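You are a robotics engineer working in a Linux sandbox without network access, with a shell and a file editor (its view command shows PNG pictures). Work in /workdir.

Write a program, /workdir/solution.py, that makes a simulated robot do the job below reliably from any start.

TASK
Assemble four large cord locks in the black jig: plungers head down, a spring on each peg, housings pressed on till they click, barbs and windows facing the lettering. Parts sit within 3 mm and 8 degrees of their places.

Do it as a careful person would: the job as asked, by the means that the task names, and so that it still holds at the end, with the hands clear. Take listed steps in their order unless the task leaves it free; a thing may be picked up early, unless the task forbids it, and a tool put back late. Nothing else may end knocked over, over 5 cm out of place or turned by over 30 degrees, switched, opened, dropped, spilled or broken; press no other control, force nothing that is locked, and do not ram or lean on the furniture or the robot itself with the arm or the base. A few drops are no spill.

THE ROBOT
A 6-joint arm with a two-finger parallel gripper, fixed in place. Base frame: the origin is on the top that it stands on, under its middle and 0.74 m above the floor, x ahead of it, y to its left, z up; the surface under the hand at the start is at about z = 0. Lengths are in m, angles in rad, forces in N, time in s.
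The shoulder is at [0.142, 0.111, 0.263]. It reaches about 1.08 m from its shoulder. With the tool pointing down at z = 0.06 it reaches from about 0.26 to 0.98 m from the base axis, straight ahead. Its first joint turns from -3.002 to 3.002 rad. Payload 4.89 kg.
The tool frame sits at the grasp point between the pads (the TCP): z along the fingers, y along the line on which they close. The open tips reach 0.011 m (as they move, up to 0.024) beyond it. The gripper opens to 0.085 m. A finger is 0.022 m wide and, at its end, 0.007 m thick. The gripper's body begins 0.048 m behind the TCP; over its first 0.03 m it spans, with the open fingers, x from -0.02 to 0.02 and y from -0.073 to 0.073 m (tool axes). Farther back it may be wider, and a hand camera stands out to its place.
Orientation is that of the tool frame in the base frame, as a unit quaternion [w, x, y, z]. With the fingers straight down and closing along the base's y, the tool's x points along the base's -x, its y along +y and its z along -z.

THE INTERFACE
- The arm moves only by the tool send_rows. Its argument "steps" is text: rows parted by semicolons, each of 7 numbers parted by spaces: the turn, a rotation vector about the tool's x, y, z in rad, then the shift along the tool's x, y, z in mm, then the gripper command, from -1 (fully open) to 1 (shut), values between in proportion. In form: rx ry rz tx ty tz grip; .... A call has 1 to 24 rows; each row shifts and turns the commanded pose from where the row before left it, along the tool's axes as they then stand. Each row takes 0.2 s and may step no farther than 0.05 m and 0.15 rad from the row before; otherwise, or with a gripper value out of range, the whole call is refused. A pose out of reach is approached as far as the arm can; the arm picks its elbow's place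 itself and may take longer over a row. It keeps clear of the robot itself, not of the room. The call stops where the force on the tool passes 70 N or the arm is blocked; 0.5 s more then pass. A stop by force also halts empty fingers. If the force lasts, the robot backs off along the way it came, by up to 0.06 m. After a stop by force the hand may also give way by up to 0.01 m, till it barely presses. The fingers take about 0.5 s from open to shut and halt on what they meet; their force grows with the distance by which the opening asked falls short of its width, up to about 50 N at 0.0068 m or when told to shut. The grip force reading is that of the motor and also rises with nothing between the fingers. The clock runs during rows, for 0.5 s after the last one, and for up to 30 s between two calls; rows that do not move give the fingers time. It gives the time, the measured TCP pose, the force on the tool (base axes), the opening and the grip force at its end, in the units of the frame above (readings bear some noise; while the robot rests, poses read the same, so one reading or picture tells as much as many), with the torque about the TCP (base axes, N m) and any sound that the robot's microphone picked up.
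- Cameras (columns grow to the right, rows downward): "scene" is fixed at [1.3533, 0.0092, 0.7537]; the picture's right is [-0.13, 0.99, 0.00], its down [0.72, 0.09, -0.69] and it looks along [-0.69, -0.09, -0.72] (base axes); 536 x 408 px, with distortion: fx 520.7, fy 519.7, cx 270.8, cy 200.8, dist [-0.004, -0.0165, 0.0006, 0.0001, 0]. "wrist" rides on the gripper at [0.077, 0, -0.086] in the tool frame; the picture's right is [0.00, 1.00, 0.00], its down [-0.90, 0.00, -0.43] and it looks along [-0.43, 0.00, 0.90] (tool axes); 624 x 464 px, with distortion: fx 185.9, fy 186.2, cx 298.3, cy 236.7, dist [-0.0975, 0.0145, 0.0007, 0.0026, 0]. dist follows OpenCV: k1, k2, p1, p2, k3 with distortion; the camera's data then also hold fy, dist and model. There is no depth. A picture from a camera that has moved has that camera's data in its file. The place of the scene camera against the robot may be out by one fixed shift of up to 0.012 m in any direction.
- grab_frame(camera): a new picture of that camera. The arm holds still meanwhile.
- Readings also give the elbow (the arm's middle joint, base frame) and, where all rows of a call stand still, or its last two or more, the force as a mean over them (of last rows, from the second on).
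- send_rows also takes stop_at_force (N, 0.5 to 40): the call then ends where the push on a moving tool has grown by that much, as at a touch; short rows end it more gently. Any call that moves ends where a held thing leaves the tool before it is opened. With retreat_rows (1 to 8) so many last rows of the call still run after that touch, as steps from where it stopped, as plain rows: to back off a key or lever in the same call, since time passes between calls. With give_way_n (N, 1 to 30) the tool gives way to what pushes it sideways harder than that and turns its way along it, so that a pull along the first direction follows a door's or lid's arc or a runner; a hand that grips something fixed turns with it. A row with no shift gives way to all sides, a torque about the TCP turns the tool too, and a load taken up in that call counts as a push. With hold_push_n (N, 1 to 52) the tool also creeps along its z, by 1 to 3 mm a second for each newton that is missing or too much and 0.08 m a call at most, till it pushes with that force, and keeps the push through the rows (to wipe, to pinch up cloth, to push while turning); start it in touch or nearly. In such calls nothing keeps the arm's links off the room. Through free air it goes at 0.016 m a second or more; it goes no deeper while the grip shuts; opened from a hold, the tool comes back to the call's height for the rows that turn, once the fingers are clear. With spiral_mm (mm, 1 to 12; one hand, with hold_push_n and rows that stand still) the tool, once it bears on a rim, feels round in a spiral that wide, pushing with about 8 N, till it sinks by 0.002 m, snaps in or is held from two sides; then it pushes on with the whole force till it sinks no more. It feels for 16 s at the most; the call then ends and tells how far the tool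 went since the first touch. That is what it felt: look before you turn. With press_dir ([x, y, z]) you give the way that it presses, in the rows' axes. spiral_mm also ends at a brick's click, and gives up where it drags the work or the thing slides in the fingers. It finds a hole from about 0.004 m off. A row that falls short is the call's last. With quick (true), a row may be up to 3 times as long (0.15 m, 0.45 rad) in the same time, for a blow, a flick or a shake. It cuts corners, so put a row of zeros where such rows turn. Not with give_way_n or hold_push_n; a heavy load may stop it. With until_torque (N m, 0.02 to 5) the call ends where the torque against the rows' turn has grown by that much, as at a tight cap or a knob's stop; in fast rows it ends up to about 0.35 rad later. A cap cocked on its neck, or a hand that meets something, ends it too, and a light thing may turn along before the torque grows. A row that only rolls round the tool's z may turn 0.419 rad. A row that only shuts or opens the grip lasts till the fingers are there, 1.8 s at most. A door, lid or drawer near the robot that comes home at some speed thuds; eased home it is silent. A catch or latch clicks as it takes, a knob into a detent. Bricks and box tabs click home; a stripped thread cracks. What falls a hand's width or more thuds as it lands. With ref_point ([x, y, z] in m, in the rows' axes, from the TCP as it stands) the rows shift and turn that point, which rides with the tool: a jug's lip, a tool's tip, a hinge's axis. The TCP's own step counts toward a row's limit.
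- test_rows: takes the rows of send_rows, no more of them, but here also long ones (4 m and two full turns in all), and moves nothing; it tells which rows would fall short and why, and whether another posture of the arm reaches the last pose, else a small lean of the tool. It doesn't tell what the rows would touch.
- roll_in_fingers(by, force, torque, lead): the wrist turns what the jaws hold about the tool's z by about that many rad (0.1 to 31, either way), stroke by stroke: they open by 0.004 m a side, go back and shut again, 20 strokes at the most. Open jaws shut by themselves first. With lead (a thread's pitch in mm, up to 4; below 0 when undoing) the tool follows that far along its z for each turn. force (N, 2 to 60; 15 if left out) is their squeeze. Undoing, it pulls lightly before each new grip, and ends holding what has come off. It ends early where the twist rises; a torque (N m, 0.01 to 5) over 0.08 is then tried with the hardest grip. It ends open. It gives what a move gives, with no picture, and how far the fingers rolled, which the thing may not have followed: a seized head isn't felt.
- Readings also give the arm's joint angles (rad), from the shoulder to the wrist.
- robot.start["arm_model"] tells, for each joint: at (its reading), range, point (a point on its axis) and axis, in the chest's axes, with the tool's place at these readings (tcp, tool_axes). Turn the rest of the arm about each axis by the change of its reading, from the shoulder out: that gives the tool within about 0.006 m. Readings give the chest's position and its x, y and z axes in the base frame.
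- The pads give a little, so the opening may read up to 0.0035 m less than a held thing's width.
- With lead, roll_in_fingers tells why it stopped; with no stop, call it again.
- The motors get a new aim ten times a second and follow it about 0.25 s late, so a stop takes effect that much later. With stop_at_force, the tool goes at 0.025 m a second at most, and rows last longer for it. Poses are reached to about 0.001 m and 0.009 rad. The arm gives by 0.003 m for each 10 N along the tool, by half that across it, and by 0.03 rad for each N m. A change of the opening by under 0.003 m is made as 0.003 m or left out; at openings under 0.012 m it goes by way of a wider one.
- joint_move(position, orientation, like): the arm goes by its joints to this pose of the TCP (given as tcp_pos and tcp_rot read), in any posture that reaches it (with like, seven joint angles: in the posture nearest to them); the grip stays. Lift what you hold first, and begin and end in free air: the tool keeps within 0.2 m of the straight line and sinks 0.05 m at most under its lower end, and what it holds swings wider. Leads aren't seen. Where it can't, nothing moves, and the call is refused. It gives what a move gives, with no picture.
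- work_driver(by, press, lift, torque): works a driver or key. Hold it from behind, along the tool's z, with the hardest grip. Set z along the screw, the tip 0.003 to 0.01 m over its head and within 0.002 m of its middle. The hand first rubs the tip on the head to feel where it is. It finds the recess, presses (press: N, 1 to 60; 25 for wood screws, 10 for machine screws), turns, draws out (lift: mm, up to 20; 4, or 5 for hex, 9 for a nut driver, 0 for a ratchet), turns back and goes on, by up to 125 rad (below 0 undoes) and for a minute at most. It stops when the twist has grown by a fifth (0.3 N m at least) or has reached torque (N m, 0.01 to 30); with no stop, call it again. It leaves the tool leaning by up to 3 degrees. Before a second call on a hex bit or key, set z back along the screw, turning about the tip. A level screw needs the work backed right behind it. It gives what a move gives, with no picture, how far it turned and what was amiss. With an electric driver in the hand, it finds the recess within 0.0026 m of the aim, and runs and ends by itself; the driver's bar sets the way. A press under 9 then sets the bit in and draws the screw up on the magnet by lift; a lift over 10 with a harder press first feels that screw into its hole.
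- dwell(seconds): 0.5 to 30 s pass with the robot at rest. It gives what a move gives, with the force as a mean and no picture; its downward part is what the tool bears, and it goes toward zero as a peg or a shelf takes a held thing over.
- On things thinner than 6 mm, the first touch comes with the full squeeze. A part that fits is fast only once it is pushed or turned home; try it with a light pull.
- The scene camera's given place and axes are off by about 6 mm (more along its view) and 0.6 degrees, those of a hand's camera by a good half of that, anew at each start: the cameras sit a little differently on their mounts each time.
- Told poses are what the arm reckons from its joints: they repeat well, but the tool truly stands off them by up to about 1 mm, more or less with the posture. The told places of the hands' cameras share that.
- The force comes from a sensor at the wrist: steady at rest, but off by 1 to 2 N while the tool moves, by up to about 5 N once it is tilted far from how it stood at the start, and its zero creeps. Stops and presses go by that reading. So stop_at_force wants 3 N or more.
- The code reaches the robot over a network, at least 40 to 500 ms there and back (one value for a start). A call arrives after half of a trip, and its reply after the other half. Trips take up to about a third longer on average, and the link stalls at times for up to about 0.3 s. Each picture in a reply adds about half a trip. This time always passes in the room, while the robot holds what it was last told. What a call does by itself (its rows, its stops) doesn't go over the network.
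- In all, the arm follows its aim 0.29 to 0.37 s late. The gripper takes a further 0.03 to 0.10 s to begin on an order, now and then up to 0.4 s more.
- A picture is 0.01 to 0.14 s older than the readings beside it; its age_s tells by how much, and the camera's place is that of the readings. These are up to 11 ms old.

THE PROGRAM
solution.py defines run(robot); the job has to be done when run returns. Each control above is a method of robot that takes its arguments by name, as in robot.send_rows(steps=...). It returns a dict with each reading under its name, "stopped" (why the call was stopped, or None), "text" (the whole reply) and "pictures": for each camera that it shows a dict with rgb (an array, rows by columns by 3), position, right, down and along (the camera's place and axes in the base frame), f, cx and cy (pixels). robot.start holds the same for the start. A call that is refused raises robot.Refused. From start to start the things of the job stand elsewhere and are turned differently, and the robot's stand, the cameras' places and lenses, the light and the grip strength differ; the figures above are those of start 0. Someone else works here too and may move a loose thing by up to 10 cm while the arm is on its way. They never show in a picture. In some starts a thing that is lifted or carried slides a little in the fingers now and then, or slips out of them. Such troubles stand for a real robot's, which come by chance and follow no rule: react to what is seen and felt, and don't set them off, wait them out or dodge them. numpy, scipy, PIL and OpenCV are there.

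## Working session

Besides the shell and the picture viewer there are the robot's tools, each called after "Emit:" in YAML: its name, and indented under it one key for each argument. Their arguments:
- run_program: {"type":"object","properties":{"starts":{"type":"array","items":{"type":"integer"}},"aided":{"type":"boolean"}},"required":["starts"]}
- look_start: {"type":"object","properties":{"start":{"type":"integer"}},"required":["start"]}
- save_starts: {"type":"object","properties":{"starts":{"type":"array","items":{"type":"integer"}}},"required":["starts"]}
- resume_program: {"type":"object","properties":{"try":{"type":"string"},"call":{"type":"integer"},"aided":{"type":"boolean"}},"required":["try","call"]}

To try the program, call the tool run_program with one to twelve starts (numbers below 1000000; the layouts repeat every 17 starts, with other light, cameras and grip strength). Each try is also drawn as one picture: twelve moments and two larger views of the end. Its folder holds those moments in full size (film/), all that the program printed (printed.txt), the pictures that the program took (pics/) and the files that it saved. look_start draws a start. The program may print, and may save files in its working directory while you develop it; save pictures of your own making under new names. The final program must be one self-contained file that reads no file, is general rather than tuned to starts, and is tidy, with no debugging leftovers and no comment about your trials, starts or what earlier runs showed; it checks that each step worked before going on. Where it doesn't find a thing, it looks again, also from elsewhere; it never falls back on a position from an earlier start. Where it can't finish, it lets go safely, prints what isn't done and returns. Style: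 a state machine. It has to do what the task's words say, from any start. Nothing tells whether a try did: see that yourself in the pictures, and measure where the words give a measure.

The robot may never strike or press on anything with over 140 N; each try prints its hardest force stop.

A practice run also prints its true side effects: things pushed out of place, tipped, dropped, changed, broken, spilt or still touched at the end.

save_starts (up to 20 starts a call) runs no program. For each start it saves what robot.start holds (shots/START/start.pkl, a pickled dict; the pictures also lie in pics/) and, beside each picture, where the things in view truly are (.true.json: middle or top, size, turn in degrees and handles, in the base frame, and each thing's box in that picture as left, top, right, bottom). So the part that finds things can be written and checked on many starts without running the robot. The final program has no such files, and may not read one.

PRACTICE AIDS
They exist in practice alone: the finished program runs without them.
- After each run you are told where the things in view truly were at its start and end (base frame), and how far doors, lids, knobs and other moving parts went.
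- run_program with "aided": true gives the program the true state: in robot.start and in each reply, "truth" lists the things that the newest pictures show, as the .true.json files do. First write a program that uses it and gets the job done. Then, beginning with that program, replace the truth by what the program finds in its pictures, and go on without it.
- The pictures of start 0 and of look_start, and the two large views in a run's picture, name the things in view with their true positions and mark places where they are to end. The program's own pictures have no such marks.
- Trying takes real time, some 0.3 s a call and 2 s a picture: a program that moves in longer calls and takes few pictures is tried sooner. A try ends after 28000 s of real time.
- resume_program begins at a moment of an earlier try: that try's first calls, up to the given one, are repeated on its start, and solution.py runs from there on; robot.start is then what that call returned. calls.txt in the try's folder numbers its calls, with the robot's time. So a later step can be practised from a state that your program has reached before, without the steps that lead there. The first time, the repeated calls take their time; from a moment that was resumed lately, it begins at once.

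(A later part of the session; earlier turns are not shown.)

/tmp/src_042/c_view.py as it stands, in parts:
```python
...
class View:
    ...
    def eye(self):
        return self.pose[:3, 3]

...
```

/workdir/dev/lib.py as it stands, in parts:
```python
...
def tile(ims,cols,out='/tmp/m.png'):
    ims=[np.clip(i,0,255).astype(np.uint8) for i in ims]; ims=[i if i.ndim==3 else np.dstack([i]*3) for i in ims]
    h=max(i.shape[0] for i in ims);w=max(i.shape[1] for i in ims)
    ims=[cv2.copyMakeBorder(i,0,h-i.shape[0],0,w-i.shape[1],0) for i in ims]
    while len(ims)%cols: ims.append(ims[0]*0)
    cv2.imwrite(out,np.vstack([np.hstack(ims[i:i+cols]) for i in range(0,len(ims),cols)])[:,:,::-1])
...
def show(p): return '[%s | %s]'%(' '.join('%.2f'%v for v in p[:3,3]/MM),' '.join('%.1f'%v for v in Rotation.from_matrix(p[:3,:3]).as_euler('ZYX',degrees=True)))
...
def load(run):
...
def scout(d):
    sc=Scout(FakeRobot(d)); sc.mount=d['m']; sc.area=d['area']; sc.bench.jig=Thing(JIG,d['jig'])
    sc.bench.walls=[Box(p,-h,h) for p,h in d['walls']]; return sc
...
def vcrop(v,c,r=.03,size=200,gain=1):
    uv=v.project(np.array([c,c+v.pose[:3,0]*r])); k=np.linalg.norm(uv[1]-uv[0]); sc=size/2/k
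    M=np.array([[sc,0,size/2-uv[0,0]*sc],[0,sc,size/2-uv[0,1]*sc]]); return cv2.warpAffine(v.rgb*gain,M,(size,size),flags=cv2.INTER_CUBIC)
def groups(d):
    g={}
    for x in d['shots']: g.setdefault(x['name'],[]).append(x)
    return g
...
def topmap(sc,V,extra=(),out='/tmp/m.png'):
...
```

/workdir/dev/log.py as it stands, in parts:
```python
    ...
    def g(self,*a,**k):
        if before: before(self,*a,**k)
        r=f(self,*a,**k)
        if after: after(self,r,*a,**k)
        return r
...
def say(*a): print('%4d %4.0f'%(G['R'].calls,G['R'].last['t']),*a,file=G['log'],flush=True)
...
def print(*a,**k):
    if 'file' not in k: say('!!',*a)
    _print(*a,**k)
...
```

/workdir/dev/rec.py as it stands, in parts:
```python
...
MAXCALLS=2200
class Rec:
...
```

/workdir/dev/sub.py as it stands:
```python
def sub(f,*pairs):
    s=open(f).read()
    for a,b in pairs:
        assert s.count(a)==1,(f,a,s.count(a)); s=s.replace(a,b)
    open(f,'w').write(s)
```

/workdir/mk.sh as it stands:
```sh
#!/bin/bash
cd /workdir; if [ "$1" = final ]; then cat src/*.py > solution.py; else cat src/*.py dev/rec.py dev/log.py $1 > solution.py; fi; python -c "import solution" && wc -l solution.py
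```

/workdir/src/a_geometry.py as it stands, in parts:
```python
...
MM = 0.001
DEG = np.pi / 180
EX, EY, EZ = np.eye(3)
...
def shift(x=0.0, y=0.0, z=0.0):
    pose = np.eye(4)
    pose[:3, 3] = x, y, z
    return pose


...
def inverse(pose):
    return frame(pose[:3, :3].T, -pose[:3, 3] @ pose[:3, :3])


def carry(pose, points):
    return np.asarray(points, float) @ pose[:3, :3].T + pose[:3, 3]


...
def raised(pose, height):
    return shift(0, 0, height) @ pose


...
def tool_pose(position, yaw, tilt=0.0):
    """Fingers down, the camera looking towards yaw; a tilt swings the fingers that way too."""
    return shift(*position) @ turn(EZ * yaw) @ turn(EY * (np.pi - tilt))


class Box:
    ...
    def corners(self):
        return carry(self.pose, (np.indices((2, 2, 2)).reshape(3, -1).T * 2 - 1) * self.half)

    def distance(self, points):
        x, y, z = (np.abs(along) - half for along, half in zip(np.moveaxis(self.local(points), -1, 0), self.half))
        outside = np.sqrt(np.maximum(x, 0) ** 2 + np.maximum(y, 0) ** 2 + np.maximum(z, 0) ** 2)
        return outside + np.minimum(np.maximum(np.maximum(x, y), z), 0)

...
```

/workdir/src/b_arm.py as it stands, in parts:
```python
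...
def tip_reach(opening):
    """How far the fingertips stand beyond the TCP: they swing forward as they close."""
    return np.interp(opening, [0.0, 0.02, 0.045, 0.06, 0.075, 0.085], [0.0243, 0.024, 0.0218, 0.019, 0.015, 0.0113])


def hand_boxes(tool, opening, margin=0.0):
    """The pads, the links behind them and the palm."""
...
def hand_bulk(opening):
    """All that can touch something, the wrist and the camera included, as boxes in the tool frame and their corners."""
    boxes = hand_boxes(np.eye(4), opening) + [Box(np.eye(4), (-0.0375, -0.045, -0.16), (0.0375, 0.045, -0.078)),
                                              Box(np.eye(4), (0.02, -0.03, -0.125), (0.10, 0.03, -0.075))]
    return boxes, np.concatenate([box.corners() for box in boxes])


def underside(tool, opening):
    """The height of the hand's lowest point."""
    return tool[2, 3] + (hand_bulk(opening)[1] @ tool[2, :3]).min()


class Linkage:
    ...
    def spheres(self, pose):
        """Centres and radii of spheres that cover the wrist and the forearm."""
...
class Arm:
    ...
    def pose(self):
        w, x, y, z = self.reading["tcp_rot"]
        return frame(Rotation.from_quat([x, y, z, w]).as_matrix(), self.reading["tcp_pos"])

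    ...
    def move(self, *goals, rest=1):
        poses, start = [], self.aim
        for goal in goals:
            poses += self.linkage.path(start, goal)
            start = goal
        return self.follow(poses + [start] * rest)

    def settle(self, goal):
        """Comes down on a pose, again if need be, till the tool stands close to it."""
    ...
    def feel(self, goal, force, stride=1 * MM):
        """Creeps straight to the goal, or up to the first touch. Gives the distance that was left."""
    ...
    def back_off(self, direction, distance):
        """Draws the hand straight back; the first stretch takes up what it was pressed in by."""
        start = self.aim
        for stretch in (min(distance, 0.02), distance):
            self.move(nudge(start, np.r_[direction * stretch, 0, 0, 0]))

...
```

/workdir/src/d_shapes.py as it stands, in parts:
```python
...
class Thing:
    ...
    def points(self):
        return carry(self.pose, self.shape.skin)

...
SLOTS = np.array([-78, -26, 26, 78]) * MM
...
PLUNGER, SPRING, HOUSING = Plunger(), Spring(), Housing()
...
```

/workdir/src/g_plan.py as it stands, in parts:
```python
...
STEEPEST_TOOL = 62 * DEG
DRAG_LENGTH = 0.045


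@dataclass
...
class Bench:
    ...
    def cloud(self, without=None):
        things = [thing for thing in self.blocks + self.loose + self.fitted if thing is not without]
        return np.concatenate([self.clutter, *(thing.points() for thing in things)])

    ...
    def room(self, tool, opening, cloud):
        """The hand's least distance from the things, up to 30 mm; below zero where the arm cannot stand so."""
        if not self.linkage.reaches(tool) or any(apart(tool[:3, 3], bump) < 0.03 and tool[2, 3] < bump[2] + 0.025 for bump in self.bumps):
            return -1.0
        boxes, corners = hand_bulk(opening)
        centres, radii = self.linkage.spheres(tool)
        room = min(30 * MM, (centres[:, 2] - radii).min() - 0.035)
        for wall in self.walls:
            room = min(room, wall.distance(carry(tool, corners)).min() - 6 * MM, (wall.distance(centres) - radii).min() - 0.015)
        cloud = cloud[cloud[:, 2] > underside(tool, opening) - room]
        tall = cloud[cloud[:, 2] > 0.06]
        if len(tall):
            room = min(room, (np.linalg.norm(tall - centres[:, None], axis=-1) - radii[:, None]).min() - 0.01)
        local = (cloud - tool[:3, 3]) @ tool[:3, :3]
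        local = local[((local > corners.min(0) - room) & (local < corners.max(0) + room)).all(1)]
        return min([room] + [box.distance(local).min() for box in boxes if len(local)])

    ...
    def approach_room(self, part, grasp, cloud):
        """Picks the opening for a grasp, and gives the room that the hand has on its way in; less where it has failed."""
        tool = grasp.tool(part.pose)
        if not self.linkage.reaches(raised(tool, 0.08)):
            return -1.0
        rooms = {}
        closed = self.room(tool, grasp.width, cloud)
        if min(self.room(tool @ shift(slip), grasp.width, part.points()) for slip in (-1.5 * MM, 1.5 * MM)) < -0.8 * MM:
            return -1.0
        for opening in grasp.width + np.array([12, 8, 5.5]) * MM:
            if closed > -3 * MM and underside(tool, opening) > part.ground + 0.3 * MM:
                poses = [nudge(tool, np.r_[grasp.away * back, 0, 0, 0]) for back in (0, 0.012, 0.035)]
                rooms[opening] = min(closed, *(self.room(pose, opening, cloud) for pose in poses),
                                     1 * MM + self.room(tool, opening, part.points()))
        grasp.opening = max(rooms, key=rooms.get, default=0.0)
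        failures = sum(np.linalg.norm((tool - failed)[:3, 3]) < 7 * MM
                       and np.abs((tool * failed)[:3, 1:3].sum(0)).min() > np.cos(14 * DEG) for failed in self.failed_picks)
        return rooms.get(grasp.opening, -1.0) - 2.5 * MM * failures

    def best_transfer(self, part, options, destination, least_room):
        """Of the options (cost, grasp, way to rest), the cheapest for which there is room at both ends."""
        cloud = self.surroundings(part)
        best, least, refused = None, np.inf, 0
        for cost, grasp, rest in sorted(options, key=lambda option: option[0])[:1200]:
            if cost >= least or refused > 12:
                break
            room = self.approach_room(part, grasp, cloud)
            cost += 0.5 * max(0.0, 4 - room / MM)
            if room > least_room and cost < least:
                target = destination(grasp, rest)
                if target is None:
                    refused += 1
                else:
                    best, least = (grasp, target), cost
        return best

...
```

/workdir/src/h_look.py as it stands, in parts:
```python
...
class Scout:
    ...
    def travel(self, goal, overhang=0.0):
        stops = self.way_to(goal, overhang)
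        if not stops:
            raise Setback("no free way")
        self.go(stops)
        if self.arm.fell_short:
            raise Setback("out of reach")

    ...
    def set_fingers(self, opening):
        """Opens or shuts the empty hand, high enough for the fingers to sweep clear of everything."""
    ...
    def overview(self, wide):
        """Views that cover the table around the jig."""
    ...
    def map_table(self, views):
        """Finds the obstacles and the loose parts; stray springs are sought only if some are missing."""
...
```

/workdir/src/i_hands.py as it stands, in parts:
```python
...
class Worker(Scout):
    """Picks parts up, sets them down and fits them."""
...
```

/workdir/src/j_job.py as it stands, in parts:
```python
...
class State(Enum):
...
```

```bash
cd /workdir; grep -v "seated.*True\|there True\|feel left [345].. under 4[78]\|NEW.*\(cord\|rack\|leaf\)" runs/049_start113/log.txt | cut -c1-170 | awk '/== move 0 housing|== fit . housing/{exit} {print}' | head -75
```

```text
   0  781 == survey None None
   4  786 NEW large lock housing [0.554, 0.667, 0.007] -114.0 90
   4  786 NEW large lock housing [0.652, 0.352, 0.012] 46.0 126
   4  786 NEW large lock housing [0.467, 0.322, 0.007] -40.0 90
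   4  786 NEW large lock housing [0.483, 0.605, 0.007] 148.0 90
   8  791 NEW large lock spring [0.513, 0.388, 0.024] -42.0 90
  19  808 [('h', 0.8, 554, 667), ('h', 0.79, 467, 323), ('h', 0.6, 653, 356), ('h', 0.77, 483, 605), ('h', 0.81, 653, 353), ('s', 0.38, 645, 383)]
  19  808 == review None None
  95  945 insp NONE for spring [644.9 382.5 19.3 | 46.2 90.0 0.0] 0.38
  95  945 == survey 3 None
 125  998 NEW push rod [0.965, 0.98, 0.025] -135.0 0
 127 1000 NEW blue bridge [0.864, 1.101, 0.025] -135.0 0
 129 1003 [('h', 0.8, 554, 667), ('h', 0.76, 467, 323), ('h', 0.79, 483, 605), ('h', 0.83, 653, 352), ('s', 0.69, 514, 387), ('s', 0.44, 649, 516), ('s', 0.35, 596, 198)]
 129 1003 == clear 3 spring
 136 1028 insp spring [514.2 387.7 24.2 | 45.1 90.0 0.0] 0.79 lead 2.2 gr 22 true [513 388  24] y-42 t90 d[-1.2  0.3 -0.2]
 136 1028 == move 3 spring
 136 1028 pick w18.0 o30.0 tilt 0 camz 0.00 held [-9.2 0.0 22.5 | -90.0 -90.0 0.0] under 22.7
 142 1048    feel left 2.8 under 22.2 xy [ 0.26 -0.49] F [-1.1 -0.3 -0.3] 
 148 1055    lifted w 17.9 [511.6 390.4 44.0 | 67.6 89.8 22.4] true [511 391  44] y-42 t90 d[-0.6  0.6 -0. ]
 150 1060    carried w 17.9 [372.7 364.6 37.1 | -166.6 89.6 113.4] true [372 365  37] y-7 t90 d[-0.7  0.4 -0.1]
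 152 1066    feel left 5.2 under 1.1 xy [-0.46  0.55] F [-1.   0.7 -0.2] 
 165 1085 NEW large lock spring [0.372, 0.365, 0.002] -7.0 90
 170 1097 insp spring [372.9 364.5 2.2 | 82.9 90.0 0.0] 0.80 lead 2.8 gr 0 true [372 365   2] y-7 t90 d[-0.9  0.5 -0.2]
 170 1097 == move 3 spring
 170 1097 pick w4.3 o16.3 tilt 55 camz 0.82 held [-6.9 0.0 26.9 | 180.0 -35.0 180.0] under 0.4
 177 1115    feel left 2.7 under 0.1 xy [0.18 0.04] F [-0.1  1.5  3.7] 
 178 1116 !! move: the spring is not in the fingers as it should be
 178 1116 == recover 3 spring
 183 1122 == survey 3 spring
 187 1129 NEW large lock spring [0.292, 0.416, 0.002] -60.0 90
 218 1181 [('h', 0.79, 554, 667), ('h', 0.78, 483, 605), ('h', 0.82, 653, 352), ('h', 0.77, 467, 323), ('s', 0.63, 293, 416)]
 218 1181 == review 3 spring
 291 1311 insp spring [292.5 415.7 2.2 | 30.7 90.0 0.0] 0.79 lead 1.8 gr 0 true [292 416   2] y-60 t90 d[-0.5  0.3 -0.2]
 291 1311 == move 3 spring
 291 1311 pick w4.3 o16.3 tilt 55 camz 0.82 held [-6.9 0.0 26.9 | 180.0 -35.0 180.0] under 0.4
 299 1329    feel left 2.8 under 0.3 xy [0.1  0.26] F [-0.8  1.3  2.4] 
 302 1332    lifted w 4.8 [292.3 416.0 22.0 | 80.9 89.9 50.3] true [292 416  22] y-59 t90 d[-0.3 -0.   0. ]
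 305 1338    carried w 4.8 [297.2 466.3 44.1 | 40.1 0.3 0.1] true [297 466  44] y-110 t0 d[-0.2 -0.3 -0.1]
 307 1344    feel left 5.2 under 1.3 xy [ 0.61 -0.12] F [-1.6 -0.6 -1.4] 
 315 1358 NEW large lock spring [0.298, 0.467, 0.009] -110.0 0
 319 1364 insp spring [297.9 467.1 9.0 | 141.4 0.0 0.0] 0.54 lead 1.8 gr 0 true [298 467   9] y-110 t0 d[ 0.1 -0.1 -0. ]
 319 1364 == fit 3 spring
 319 1364 pick w4.3 o16.3 tilt 0 camz 0.00 held [0.0 0.0 25.2 | 180.0 0.0 180.0] under 10.0
 327 1379    lifted w 4.4 [297.6 466.7 28.4 | 141.5 0.1 0.2] true [297 467  28] y-104 t0 d[-0.6  0.3 -0.4]
 330 1387    carried w 4.4 [509.2 374.6 62.0 | 45.0 -0.1 0.1] true [509 375  62] y161 t0 d[-0.2  0.4  0. ]
 332 1392    feel left 2.5 under 41.2 xy [ 0.22 -0.04] F [-1.5 -0.1 -0.3] 
 357 1428 insp housing [652.5 352.5 11.9 | 46.5 -0.2 126.0] 0.78 lead 1.7 gr 0 true [652 352  12] y46 t126 d[-0.5 -0.5  0.1]
```

```bash
cd /workdir && grep -B5 "!! move: something" runs/049_start113/log.txt | grep -v "there True\|== move" | cut -c1-170; grep  "pick" runs/049_start113/log.txt | cut -c1-120 | tail -12; cat > /tmp/a.py <<'E'
exec(open('dev/lib.py').read())
d=load('049_start113'); g=groups(d)
S=[x for x in d['shots'] if 335<x['call']<365]; c=np.array([.6525,.3525,.012])
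tile([vcrop(x['view'],c,.05,400) for x in S if np.linalg.norm(x['view'].eye-c)<.2][:4],4)
E
python /tmp/a.py
```

```text
 384 1482 insp housing [373.9 364.7 7.1 | 99.6 -0.0 90.0] 0.91 lead 1.3 gr 0 true [373 365   7] y100 t90 d[-0.9  0.3 -0.1]
 384 1482 pick w43.2 o55.2 tilt 55 camz 0.82 held [-6.5 0.0 17.5 | 90.0 0.0 -145.0] under 0.8
 391 1499    feel left 3.9 under 5.7 xy [0.65 0.09] F [-1.1  1.2  0.9] 
 391 1499 !! move: something is in the way of the fingers
--
 744 2110 insp housing [373.9 364.9 7.1 | 99.4 0.0 90.0] 0.90 lead 1.3 gr 0 true [373 365   7] y100 t90 d[-0.9  0.1 -0.1]
 744 2110 pick w43.2 o55.2 tilt 55 camz 0.82 held [-6.5 0.0 17.5 | 90.0 0.0 -145.0] under 0.8
 753 2129    feel left 3.9 under 5.8 xy [0.53 0.18] F [-1.3  0.8  1.5] 
 753 2129 !! move: something is in the way of the fingers
--
 818 2232 insp housing [374.0 364.8 7.1 | 99.5 0.0 90.0] 0.90 lead 1.5 gr 0 true [373 365   7] y100 t90 d[-1.   0.2 -0.1]
 818 2232 pick w43.2 o55.2 tilt 55 camz 0.82 held [-6.5 0.0 17.5 | 90.0 0.0 -145.0] under 0.8
 824 2247    feel left 4.3 under 6.2 xy [0.55 0.18] F [-0.9  0.6  0.6] 
 824 2247 !! move: something is in the way of the fingers
 384 1482 pick w43.2 o55.2 tilt 55 camz 0.82 held [-6.5 0.0 17.5 | 90.0 0.0 -145.0] under 0.8
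 493 1660 pick w43.2 o55.2 tilt 55 camz 0.82 held [-6.5 0.0 17.5 | 90.0 0.0 -145.0] under 0.8
 524 1718 pick w13.7 o25.7 tilt 0 camz 0.00 held [0.0 0.0 18.1 | 0.0 0.0 180.0] under 7.9
 576 1806 pick w43.2 o55.2 tilt 35 camz -0.57 held [5.0 -0.0 18.5 | -90.0 0.0 -125.0] under 0.8
 604 1865 pick w13.7 o25.7 tilt 0 camz 0.00 held [0.0 0.0 18.1 | 0.0 0.0 180.0] under 7.8
 665 1970 pick w43.2 o55.2 tilt 35 camz -0.57 held [5.0 0.0 18.5 | -90.0 0.0 -125.0] under 0.8
 695 2027 pick w13.7 o25.7 tilt 0 camz 0.00 held [0.0 0.0 18.1 | 0.0 0.0 180.0] under 7.7
 744 2110 pick w43.2 o55.2 tilt 55 camz 0.82 held [-6.5 0.0 17.5 | 90.0 0.0 -145.0] under 0.8
 818 2232 pick w43.2 o55.2 tilt 55 camz 0.82 held [-6.5 0.0 17.5 | 90.0 0.0 -145.0] under 0.8
 889 2351 pick w43.2 o55.2 tilt 0 camz -0.00 held [0.0 0.0 16.0 | 90.0 0.0 -90.0] under 1.1
 919 2405 pick w43.2 o55.2 tilt 55 camz 0.82 held [-6.5 0.0 17.5 | 90.0 -0.0 -145.0] under 0.8
 948 2459 pick w13.7 o25.7 tilt 0 camz 0.00 held [0.0 0.0 18.1 | 0.0 0.0 180.0] under 7.8
```

```bash
cd /workdir && cat > /tmp/a.py <<'E'
exec(open('dev/lib.py').read())
d=load('049_start113'); g=groups(d); sc=scout(d); b=sc.bench
print([k for k in g if k.startswith(('move','survey'))])
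x=g['move384'][-1]; v=x['view']; print(show(v.tool), x['read']['joint angles'] if 'joint angles' in x['read'] else x['read'].keys())
sc.map_table([y['view'] for y in g['survey95']])
tool=raised(v.tool,-.03); C,Rr=b.linkage.spheres(tool); print(np.round(C,3)); print(tool[:3,2])
topmap(sc,[y['view'] for y in g['survey95']],[(c,(0,0,255)) for c in C]+[(tool[:3,3],(255,0,255))]); m=cv2.imread('/tmp/m.png')[:,:,::-1]
tile([m[:,:700],cv2.resize(v.rgb,None,fx=1.2,fy=1.2)],2)
E
python /tmp/a.py
```

```text
['survey0', 'survey95', 'survey183', 'move357', 'move384', 'survey393', 'move493', 'move576', 'move665', 'move744', 'survey755', 'move818', 'survey826', 'move889', 'move919']
[384.58 366.49 56.87 | -170.6 -54.9 -179.6] [0.452, 0.81, 0.0, 1.553, 1.422, 1.344, 0.168]
[[0.52 0.39 0.12]
 [0.55 0.4  0.14]
 [0.58 0.4  0.17]
 [0.6  0.41 0.18]
 [0.55 0.39 0.21]
 [0.53 0.38 0.25]
 [0.51 0.37 0.27]
 [0.55 0.32 0.25]
 [0.58 0.26 0.25]
 [0.59 0.24 0.25]
 [0.55 0.25 0.28]
 [0.53 0.23 0.32]
 [0.5  0.22 0.35]
 [0.47 0.2  0.39]]
[-0.81 -0.14 -0.57]
```

View /tmp/m.png

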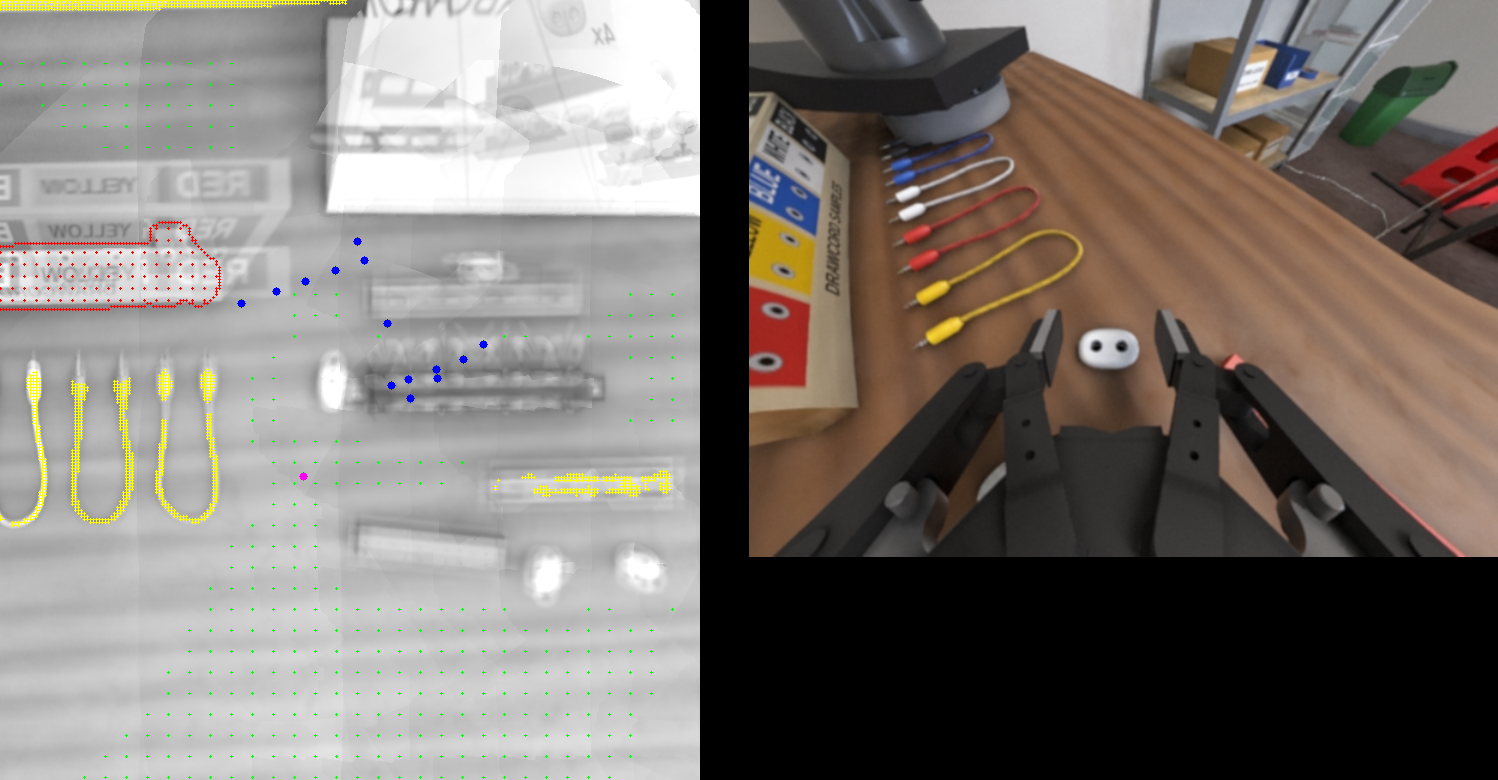

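```bash
cd /workdir && python dev/mkres.py 045_start121 3,3,3,3 1,1,1,1; cat >> dev/x_res.py <<'E'
def EXTRA(job):
    def exp():
        w=job.worker; b=job.bench; arm=job.arm; J=b.jig.pose
        w.map_table(w.overview(False)); cloud=np.concatenate([p.points() for p in b.fitted if p.shape is HOUSING]); end=max((l.parts[0].place for l in b.locks),key=lambda p:p[0])
        for op,y,Ds in ((55,0,(70,85,100,115,130,145,160)),(55,25,(85,100,115,130,145)),(55,45,(70,85,100,115,130)),(55,65,(70,85,100))):
            op*=MM; w.set_fingers(op)
            for D in Ds:
                tool=max((tool_pose((0,0,0),yw,t*DEG) for yw in (0,np.pi) for t in (55,-55)),key=lambda t:t[0,2]+t[2,0])
                tool=shift(end[0]+D*MM,end[1]+y*MM,0)@tool@shift(0,0,-tip_reach(op)); tool=raised(tool,1*MM-underside(tool,op))
                if D==Ds[0]: w.travel(raised(tool,.07))
                arm.move(raised(tool,.07)); h=next(h for h in np.arange(0,.08,.002) if b.room(raised(tool,h),op,cloud)>.016)
                arm.settle(raised(tool,h)); left=arm.feel(tool,3,stride=1.2*MM)
                loc=(cloud-arm.pose[:3,3])@arm.pose[:3,:3]; dist=np.min([bx.distance(loc) for bx in hand_bulk(op)[0]],0); k=dist.argmin()
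                print('y',y,'D',D,'left %.1f'%(left/MM),'room %.1f'%(dist[k]/MM),loc[k]/MM,'M',np.array(arm.reading['moment']))
                arm.back_off(EZ,.03)
        return State.FINISH
    job.survey=exp; job.finish=lambda:0
E
./mk.sh dev/x_res.py; tail -2 runs/045_start121/calls.txt
```

```text
8 27892
2567 solution.py
751 1451.8 s send_rows
752 1453.2 s send_rows
```

Emit:
resume_program:
  try: "runs/045_start121"
  call: 752

```text
start 121: the program ran to its end; ended at 1827 s after 178 calls; force stops 0; side effects: none; picture: runs/050_start121/film.png
truly, at the start (base frame, m): large lock plunger middle [0.794, -0.33, 0.012], turned -42.0 degrees; large lock spring middle [0.642, -0.111, 0.023], turned 179.0 degrees; large lock plunger middle [0.639, 0.046, 0.012], turned 155.0 degrees; large lock spring middle [0.604, -0.111, 0.023], turned 179.0 degrees; large lock plunger middle [0.611, -0.24, 0.012], turned 57.0 degrees; large lock spring middle [0.566, -0.11, 0.023], turned 179.0 degrees; large lock plunger middle [0.811, 0.023, 0.012], turned 84.0 degrees; large lock spring middle [0.528, -0.109, 0.023], turned 179.0 degrees; large lock housing middle [0.716, -0.025, 0.007], turned -161.0 degrees; large lock housing middle [0.745, -0.157, 0.007], turned 164.0 degrees; large lock housing middle [0.589, -0.051, 0.007], turned -43.0 degrees; large lock housing middle [0.602, -0.144, 0.007], turned 175.0 degrees; spring rack middle [0.585, -0.11, 0.011], turned 179.0 degrees; yellow drawcord middle [0.415, -0.128, 0.003]; plunger rack middle [0.808, -0.1, 0.007], turned 180.0 degrees; red drawcord middle [0.328, -0.128, 0.003]
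truly, at the end (base frame, m): large lock housing middle [0.78, -0.195, 0.037], turned 180.0 degrees; large lock housing middle [0.625, -0.195, 0.037], turned -180.0 degrees; plunger rack middle [0.807, -0.099, 0.007], turned -180.0 degrees; housing rack middle [0.703, -0.285, 0.011], turned 180.0 degrees; spring rack middle [0.587, -0.11, 0.011], turned 179.0 degrees; leaflet middle [0.713, -0.469, 0.133], turned 180.0 degrees; yellow cord tip middle [0.435, -0.214, 0.006], turned 180.0 degrees
y 0 D 70 left 24.3 room 5.4 [-24.96  -0.88 -44.82] M [-0.12  0.09 -0.13]
y 0 D 85 left 16.7 room 1.9 [-21.87  -2.53 -48.01] M [-0.2   0.13 -0.25]
y 0 D 100 left 23.0 room 7.0 [-43.09   3.75 -73.82] M [-0.15  0.06 -0.21]
y 0 D 115 left 25.0 room 10.4 [-47.4    2.38 -74.9 ] M [-0.18  0.12 -0.21]
y 0 D 130 left 21.3 room 14.5 [-51.99   2.55 -82.22] M [-0.19  0.07 -0.23]
y 0 D 145 left 10.8 room 14.0 [-51.53   2.48 -99.39] M [-0.12  0.15 -0.18]
y 0 D 160 left 22.2 room 31.0 [ -68.48    5.37 -106.35] M [-0.18 -0.06 -0.22]
y 25 D 85 left 9.9 room -3.6 [-16.45  27.12 -52.6 ] M [-0.21  0.09 -0.2 ]
y 25 D 100 left 1.0 room -10.3 [-27.1   25.78 -88.32] M [-0.21  0.07 -0.22]
y 25 D 115 left 0.0 room -7.3 [-30.21  24.78 -85.7 ] M [-0.23  0.01 -0.29]
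y 25 D 130 left 22.9 room 15.4 [-52.93  21.96 -83.28] M [-0.22 -0.06 -0.27]
y 25 D 145 left 23.8 room 25.4 [-62.93  22.81 -96.33] M [-0.16 -0.21 -0.19]
y 45 D 70 left 12.5 room -9.3 [-10.73  42.93 -38.85] M [-0.24 -0.01 -0.2 ]
y 45 D 85 left 7.3 room -6.1 [-13.87  47.43 -53.06] M [-0.15 -0.02 -0.19]
y 45 D 100 left 6.9 room -5.6 [-31.28  39.35 -84.12] M [-0.13 -0.04 -0.18]
y 45 D 115 left 6.9 room -4.5 [-31.53  39.65 -82.53] M [-0.16 -0.1  -0.24]
y 45 D 130 left 0.0 room 3.3 [-40.85  40.53 -91.54] M [-0.23 -0.17 -0.27]
y 65 D 70 left 13.7 room -6.3 [-13.65  58.82 -40.15] M [-0.24  0.08 -0.24]
y 65 D 85 left 9.6 room -3.2 [-16.83  61.1  -56.91] M [-0.19  0.01 -0.23]
y 65 D 100 left 7.2 room 2.0 [-22.02  62.98 -66.09] M [-0.1  -0.06 -0.17]
```

```bash
cd /workdir; python - <<'E'
exec(open('dev/sub.py').read())
sub('src/b_arm.py',('''    """All that can touch something, the wrist and the camera included, as boxes in the tool frame and their corners."""
    boxes = hand_boxes(np.eye(4), opening) + [Box(np.eye(4), (-0.0375, -0.045, -0.16), (0.0375, 0.045, -0.078)),
                                              Box(np.eye(4), (0.02, -0.03, -0.125), (0.10, 0.03, -0.075))]
''','''    """All that can touch something, as boxes in the tool frame and their corners."""
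    wrist = (-0.0375, -0.045, -0.16), (0.0375, 0.045, -0.078)
    camera = (0.02, -0.03, -0.125), (0.10, 0.03, -0.075)
    stub = (-0.056, -0.016, -0.108), (-0.03, 0.016, -0.078)
    boxes = hand_boxes(np.eye(4), opening) + [Box(np.eye(4), *span) for span in (wrist, camera, stub)]
'''))
s=open('dev/x_res.py').read()
a=s.index("for op,y,Ds in"); b=s.index("\n",a)
s=s[:a]+"for op,y,Ds in ((55,0,(115,145,160,175)),(55,15,(115,130,145)),(55,25,(115,130,145,160)),(55,-15,(115,145)),(55,-25,(115,145))):"+s[b:]
s=s.replace("'M',np.array(arm.reading['moment'])","'h %.0f'%(h/MM),'F',arm.force,str(arm.reading['stopped'])[:70]")
open('dev/x_res.py','w').write(s)
E
./mk.sh dev/x_res.py
```

```text
2569 solution.py
```

Emit:
resume_program:
  try: "runs/045_start121"
  call: 752

```text
start 121: the program ran to its end; ended at 1734 s after 130 calls; force stops 0; side effects: none; picture: runs/051_start121/film.png
truly, at the start (base frame, m): large lock plunger middle [0.794, -0.33, 0.012], turned -42.0 degrees; large lock spring middle [0.642, -0.111, 0.023], turned 179.0 degrees; large lock plunger middle [0.639, 0.046, 0.012], turned 155.0 degrees; large lock spring middle [0.604, -0.111, 0.023], turned 179.0 degrees; large lock plunger middle [0.611, -0.24, 0.012], turned 57.0 degrees; large lock spring middle [0.566, -0.11, 0.023], turned 179.0 degrees; large lock plunger middle [0.811, 0.023, 0.012], turned 84.0 degrees; large lock spring middle [0.528, -0.109, 0.023], turned 179.0 degrees; large lock housing middle [0.716, -0.025, 0.007], turned -161.0 degrees; large lock housing middle [0.745, -0.157, 0.007], turned 164.0 degrees; large lock housing middle [0.589, -0.051, 0.007], turned -43.0 degrees; large lock housing middle [0.602, -0.144, 0.007], turned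 175.0 degrees; spring rack middle [0.585, -0.11, 0.011], turned 179.0 degrees; yellow drawcord middle [0.415, -0.128, 0.003]; plunger rack middle [0.808, -0.1, 0.007], turned 180.0 degrees; red drawcord middle [0.328, -0.128, 0.003]
truly, at the end (base frame, m): large lock plunger middle [0.624, -0.195, 0.028], turned -180.0 degrees; large lock plunger middle [0.677, -0.195, 0.028], turned 180.0 degrees; large lock housing middle [0.729, -0.195, 0.037], turned 180.0 degrees; large lock housing middle [0.78, -0.195, 0.037], turned 180.0 degrees; large lock housing middle [0.677, -0.195, 0.037], turned 179.0 degrees; large lock housing middle [0.624, -0.195, 0.037], turned -180.0 degrees; plunger rack middle [0.808, -0.1, 0.007], turned 180.0 degrees; housing rack middle [0.703, -0.285, 0.011], turned 180.0 degrees; leaflet middle [0.713, -0.469, 0.133], turned 180.0 degrees; spring rack middle [0.587, -0.11, 0.011], turned 179.0 degrees
y 0 D 115 left 24.9 room -4.0 [-51.96   1.7  -82.41] h 48 F [ 2.3  1.5 -0.5] stopped in row 22: the force on the tool changed by as much as was ask
y 0 D 145 left 11.3 room -3.9 [-52.12  -1.3  -99.35] h 44 F [ 2.4  2.3 -2.1] stopped in row 4: the force on the tool changed by as much as was aske
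y 0 D 160 left 22.9 room 12.6 [ -68.57    9.61 -106.12] h 44 F [ 2.6  2.  -2.8] stopped in row 11: the arm was blocked (forearm on something outside);
y 0 D 175 left 32.3 room 30.4 [ -85.72    4.17 -114.18] h 44 F [ 1.7  1.9 -2.6] stopped in row 2: the arm was blocked (forearm on something outside); 
y 15 D 115 left 24.8 room -3.6 [-51.6  12.4 -81.6] h 48 F [ 2.8  1.9 -0.9] stopped in row 22: the force on the tool changed by as much as was ask
y 15 D 130 left 21.2 room -3.9 [-52.08  11.98 -85.94] h 46 F [ 2.9  1.7 -1.4] stopped in row 23: the force on the tool changed by as much as was ask
y 15 D 145 left 10.4 room -3.4 [ -52.63   11.34 -104.45] h 44 F [ 2.4  2.3 -1.2] stopped in row 7: the force on the tool changed by as much as was aske
y 25 D 115 left 0.0 room -7.5 [-30.02  24.85 -86.24] h 48 F [ 2.3  2.4 -2.1] None
y 25 D 130 left 22.0 room 2.4 [-57.12  18.16 -85.4 ] h 44 F [ 2.5  1.8 -2.9] stopped in row 13: the arm was blocked (forearm on something outside);
y 25 D 145 left 25.0 room 9.7 [ -64.96   19.78 -100.99] h 44 F [ 2.3  1.7 -2.8] stopped in row 13: the arm was blocked (forearm on something outside);
y 25 D 160 left 0.0 room 7.3 [ -60.79   20.49 -111.3 ] h 44 F [ 2.2  2.5 -2.6] None
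y -15 D 115 left 25.1 room -4.0 [-51.95 -11.09 -81.97] h 48 F [ 3.   2.3 -1.7] stopped in row 22: the force on the tool changed by as much as was ask
y -15 D 145 left 40.9 room 23.4 [-79.39 -13.31 -90.89] h 44 F [ 2.4  1.5 -3.1] stopped in row 24: the arm was blocked (forearm on something outside);
y -25 D 115 left 42.3 room 11.4 [-64.44 -20.19 -71.58] h 48 F [ 2.3  2.3 -3.2] stopped in row 22: the arm was blocked (forearm on something outside);
y -25 D 145 left 41.2 room 25.5 [-79.9  -25.   -92.54] h 42 F [ 2.6  1.7 -2.9] stopped in row 24: the arm was blocked (forearm on something outside);
```

```bash
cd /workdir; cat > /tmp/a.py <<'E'
exec(open('dev/lib.py').read())
d=load('051_start121'); sc=scout(d); b=sc.bench; sc.map_table([x['view'] for x in d['shots']])
end=carry(b.jig.pose,(SLOTS[0] if b.jig.pose[0,0]<0 else SLOTS[-1],0,0)); op=.055
print([(show(w.pose),w.half) for w in b.walls],[(r.shape.name,show(r.pose)) for r in b.racks])
for y,D,left,bl in ((0,145,11.3,0),(0,160,22.9,1),(0,175,32.3,1),(15,145,10.4,0),(25,115,0,0),(25,130,22,1),(25,145,25,1),(25,160,0,0),(-15,115,25,0),(-15,145,40.9,1),(-25,115,42.3,1),(-25,145,41.2,1)):
    tool=max((tool_pose((0,0,0),yw,t*DEG) for yw in (0,np.pi) for t in (55,-55)),key=lambda t:t[0,2]+t[2,0])
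    tool=shift(end[0]+D*MM,end[1]+y*MM,0)@tool@shift(0,0,-tip_reach(op)); tool=raised(tool,(1+left)*MM-underside(tool,op))
    C,R=b.linkage.spheres(tool); wd=b.walls[0].distance(C)-R
    print(y,D,'blocked' if bl else '-','room %.0f'%(b.room(tool,op,b.cloud())/MM),'wall',np.round(wd[7:]/MM),'wrist',np.round(C[8]/MM),'knuckle',np.round(C[5]/MM))
print(np.round(C/MM))
E
python /tmp/a.py
```

```text
[('[722.50 -492.88 111.33 | -90.0 -61.0 0.0]', array([0.15, 0.23, 0.05])), ('[702.00 -969.00 500.00 | -90.0 0.0 0.0]', array([0.41, 2.  , 1.5 ]))] [('spring rack', '[587.92 -110.54 -0.02 | -0.8 -0.0 -0.0]'), ('housing rack', '[703.63 -286.02 -0.00 | 0.1 -0.0 0.0]'), ('plunger rack', '[808.37 -100.10 -0.17 | 0.0 -0.0 -0.0]')]
0 145 - room -15 wall [131.  79.  64. 108. 138. 167. 201.] wrist [ 598. -278.   93.] knuckle [ 657. -166.   93.]
0 160 blocked room -4 wall [136.  84.  68. 113. 142. 171. 205.] wrist [ 614. -279.  105.] knuckle [ 672. -167.  105.]
0 175 blocked room 5 wall [139.  87.  71. 116. 145. 174. 208.] wrist [ 630. -281.  114.] knuckle [ 687. -167.  114.]
15 145 - room -17 wall [142.  89.  74. 118. 147. 176. 210.] wrist [ 600. -266.   92.] knuckle [ 657. -152.   92.]
25 115 - room -27 wall [147.  94.  78. 123. 151. 180. 213.] wrist [ 569. -255.   82.] knuckle [ 627. -142.   82.]
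25 130 blocked room -5 wall [156. 103.  88. 132. 161. 190. 223.] wrist [ 585. -256.  104.] knuckle [ 642. -142.  104.]
25 145 blocked room -2 wall [156. 104.  88. 132. 161. 190. 223.] wrist [ 601. -257.  106.] knuckle [ 657. -143.  106.]
25 160 - room -27 wall [144.  91.  75. 119. 148. 176. 209.] wrist [ 617. -258.   81.] knuckle [ 672. -144.   81.]
-15 115 - room -2 wall [128.  78.  63. 108. 137. 167. 203.] wrist [ 563. -288.  108.] knuckle [ 628. -178.  108.]
-15 145 blocked room 15 wall [134.  83.  67. 113. 142. 172. 207.] wrist [ 596. -291.  123.] knuckle [ 658. -180.  123.]
-25 115 blocked room 14 wall [129.  79.  64. 109. 140. 170. 206.] wrist [ 562. -296.  125.] knuckle [ 628. -187.  125.]
-25 145 blocked room 15 wall [126.  76.  60. 106. 136. 166. 201.] wrist [ 594. -299.  124.] knuckle [ 658. -189.  124.]
[[ 778. -220.  156.]
 [ 745. -220.  179.]
 [ 712. -220.  201.]
 [ 688. -220.  219.]
 [ 685. -205.  163.]
 [ 658. -189.  124.]
 [ 641. -179.  100.]
 [ 628. -241.  124.]
 [ 594. -299.  124.]
 [ 584. -316.  124.]
 [ 571. -286.  162.]
 [ 547. -272.  200.]
 [ 523. -259.  239.]
 [ 495. -244.  283.]]
```

```bash
cd /workdir && python - <<'E'
exec(open('dev/sub.py').read())
sub('src/g_plan.py',('''        room = min(30 * MM, (centres[:, 2] - radii).min() - 0.035)
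''','''        lowest_link = (centres[:, 2] - radii).min()
        room = min(30 * MM, lowest_link - 0.035)
'''),("tall = cloud[cloud[:, 2] > 0.06]","tall = cloud[cloud[:, 2] > lowest_link - 0.01 - room]"),
("return rooms.get(grasp.opening, -1.0) - 2.5 * MM * failures","return min(rooms.get(grasp.opening, -1.0), AMPLE_ROOM) - 2 * MM * failures"),
("cost += 0.5 * max(0.0, 4 - room / MM)","cost += 0.5 * (AMPLE_ROOM - room) / MM"),
("DRAG_LENGTH = 0.045\n","DRAG_LENGTH = 0.045\nAMPLE_ROOM = 4 * MM\n"))
E
python /tmp/a.py | cut -c1-40 | sed -n 2,13p; grep -h -B1 "left the tool" runs/0{39,42,45}_*/log.txt | grep -v "^--" | cut -c1-110 | head -60
```

```text
0 145 - room -20 wall [131.  79.  64. 10
0 160 blocked room -12 wall [136.  84.  
0 175 blocked room -8 wall [139.  87.  7
15 145 - room -17 wall [142.  89.  74. 1
25 115 - room -27 wall [147.  94.  78. 1
25 130 blocked room -6 wall [156. 103.  
25 145 blocked room -3 wall [156. 104.  
25 160 - room -27 wall [144.  91.  75. 1
-15 115 - room -17 wall [128.  78.  63. 
-15 145 blocked room -5 wall [134.  83. 
-25 115 blocked room -5 wall [129.  79. 
-25 145 blocked room -7 wall [126.  76. 
 186  457    there True 0.81 [ 0.38 -0.19  0.01]
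 190  466    STOP stopped in row 3: the held thing left the tool; the commanded pose is now the measured one [
 789 1731    there True 0.91 [-0.01  0.37  0.01]
 794 1745    STOP stopped in row 21: the held thing left the tool; the commanded pose is now the measured one 
 418  858    feel left 2.4 under -0.0 xy [ 0.37 -0.07] F [-2.9 -1.8  0.9] 
 423  867    STOP stopped in row 13: the held thing left the tool; the commanded pose is now the measured one 
 170  343    there True 0.86 [0.26 0.15 0.01]
 175  353    STOP stopped in row 9: the held thing left the tool; the commanded pose is now the measured one [
 209  425    there True 0.78 [-0.01  0.16  0.  ]
 218  443    STOP stopped in row 15: the held thing left the tool; the commanded pose is now the measured one 
 261  571 pick w4.3 o16.3 tilt 0 camz 0.00 held [0.0 0.0 25.2 | 180.0 0.0 180.0] under 24.0
 269  593    STOP stopped in row 21: the held thing left the tool; the commanded pose is now the measured one 
 658 1463    there True 0.87 [-0.06 -0.01  0.01]
 664 1479    STOP stopped in row 21: the held thing left the tool; the commanded pose is now the measured one 
  52  122    there True 0.85 [-0.34  0.38  0.01]
  57  133    STOP stopped in row 10: the held thing left the tool; the commanded pose is now the measured one 
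 287  572 pick w4.3 o16.3 tilt 0 camz 0.00 held [0.0 0.0 25.2 | 180.0 0.0 180.0] under 24.0
 296  593    STOP stopped in row 16: the held thing left the tool; the commanded pose is now the measured one 
 479 1072    there True 0.91 [-0.17 -0.26  0.  ]
 485 1085    STOP stopped in row 9: the held thing left the tool; the commanded pose is now the measured one [
 666 1487    feel left 1.4 under -1.2 xy [-0.17 -0.64] F [0.9 4.  2.2] 
 672 1497    STOP stopped in row 5: the held thing left the tool; the commanded pose is now the measured one [
 141  285    there True 0.91 [-0.09  0.1   0.01]
 146  296    STOP stopped in row 12: the held thing left the tool; the commanded pose is now the measured one 
 188  386    feel left 2.0 under -0.6 xy [ 0.21 -0.16] F [-0.6 -0.5  0.2] 
 192  392    STOP stopped in row 12: the held thing left the tool; the commanded pose is now the measured one 
 232  482    feel left 2.0 under -0.5 xy [0.02 0.22] F [ 0.1 -0.4  0.7] 
 235  487    STOP stopped in row 3: the held thing left the tool; the commanded pose is now the measured one [
 544 1052    feel left 1.5 under -1.0 xy [ 0.36 -0.3 ] F [ 1.3 -2.4  2.4] 
 552 1064    STOP stopped in row 6: the held thing left the tool; the commanded pose is now the measured one [
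 793 1565    feel left 2.0 under -0.5 xy [ 0.37 -0.41] F [ 2.  -3.8  1.2] 
 800 1578    STOP stopped in row 23: the held thing left the tool; the commanded pose is now the measured one 
 121  264    there True 0.81 [0.16 0.24 0.01]
 127  280    STOP stopped in row 5: the held thing left the tool; the commanded pose is now the measured one [
 492  984    feel left 2.3 under -0.2 xy [ 0.01 -0.71] F [ 0.5 -0.8  0.5] 
 500  998    STOP stopped in row 13: the held thing left the tool; the commanded pose is now the measured one 
 848 1717    there True 0.87 [-0.05  0.41  0.01]
 855 1733    STOP stopped in row 16: the held thing left the tool; the commanded pose is now the measured one 
 513 1059    there True 0.91 [-0.14  0.37  0.  ]
 522 1079    STOP stopped in row 21: the held thing left the tool; the commanded pose is now the measured one 
 245  579 pick w4.3 o16.3 tilt 0 camz 0.00 held [0.0 0.0 25.2 | 180.0 0.0 180.0] under 24.0
 252  597    STOP stopped in row 6: the held thing left the tool; the commanded pose is now the measured one [
 340  784 pick w4.3 o16.3 tilt 0 camz 0.00 held [0.0 0.0 25.2 | 180.0 0.0 180.0] under 24.0
 347  802    STOP stopped in row 5: the held thing left the tool; the commanded pose is now the measured one [
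 381  784 pick w4.3 o16.3 tilt 0 camz 0.00 held [0.0 0.0 25.2 | 180.0 0.0 180.0] under 24.0
 389  802    STOP stopped in row 4: the held thing left the tool; the commanded pose is now the measured one [
 484 1018    feel left 2.6 under -0.0 xy [0.3  0.62] F [0.  0.3 1.5] 
 487 1023    STOP stopped in row 5: the held thing left the tool; the commanded pose is now the measured one [
 525 1116    feel left 2.5 under -0.1 xy [ 0.37 -0.31] F [-0.5 -0.3  1. ] 
 528 1124    STOP stopped in row 20: the held thing left the tool; the commanded pose is now the measured one 
 604 1307    feel left 2.5 under -0.0 xy [-0.06  0.32] F [ 2.4 -0.6  0.4] 
 606 1310    STOP stopped in row 3: the held thing left the tool; the commanded pose is now the measured one [
 199  384 pick w4.3 o16.3 tilt 0 camz 0.00 held [0.0 0.0 25.2 | 180.0 0.0 180.0] under 24.0
 206  400    STOP stopped in row 6: the held thing left the tool; the commanded pose is now the measured one [
  51  130    there True 0.81 [-0.1   0.22  0.  ]
  56  144    STOP stopped in row 23: the held thing left the tool; the commanded pose is now the measured one 
 198  454    there True 0.82 [ 0.16 -0.05  0.01]
 204  472    STOP stopped in row 8: the held thing left the tool; the commanded pose is now the measured one [
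 552 1287    there True 0.86 [-0.31  0.01  0.01]
 557 1300    STOP stopped in row 14: the held thing left the tool; the commanded pose is now the measured one 
```

```bash
cd /workdir && cat > dev/x_slip.py <<'E'

SETBACKS=22; MAXCALLS=3800
_S=dict(on=False,n=0,rng=np.random.default_rng())
_ct=Worker.carry_to
def _carry(w,t):
    _S.update(on=True,w=w)
    try: return _ct(w,t)
    finally: _S['on']=False
Worker.carry_to=_carry
_sr=Rec.send_rows
def _rows(s,**k):
    rows=k['steps'].split('; ')
    if not(_S['on'] and _S['n']<7 and len(rows)>3 and _S['rng'].random()<.013*len(rows)): return _sr(s,**k)
    i=_S['rng'].integers(1,len(rows)); w=_S['w']; _S['n']+=1; g=1-2*min(w.arm.width+.012,.085)/.085
    _sr(s,steps='; '.join(rows[:i]+[' '.join(r.split()[:6])+' %.3f'%g for r in rows[i:i+3]]))
    r=dict(_sr(s,steps='0 0 0 0 0 0 1')); r['stopped']='forced drop: the held thing left the tool'
    say('DROP',w.load[0].shape.name,'at',carry(inverse(w.bench.jig.pose),r['tcp_pos'])/MM); return r
Rec.send_rows=_rows
E
./mk.sh dev/x_slip.py
```

```text
2556 solution.py
```

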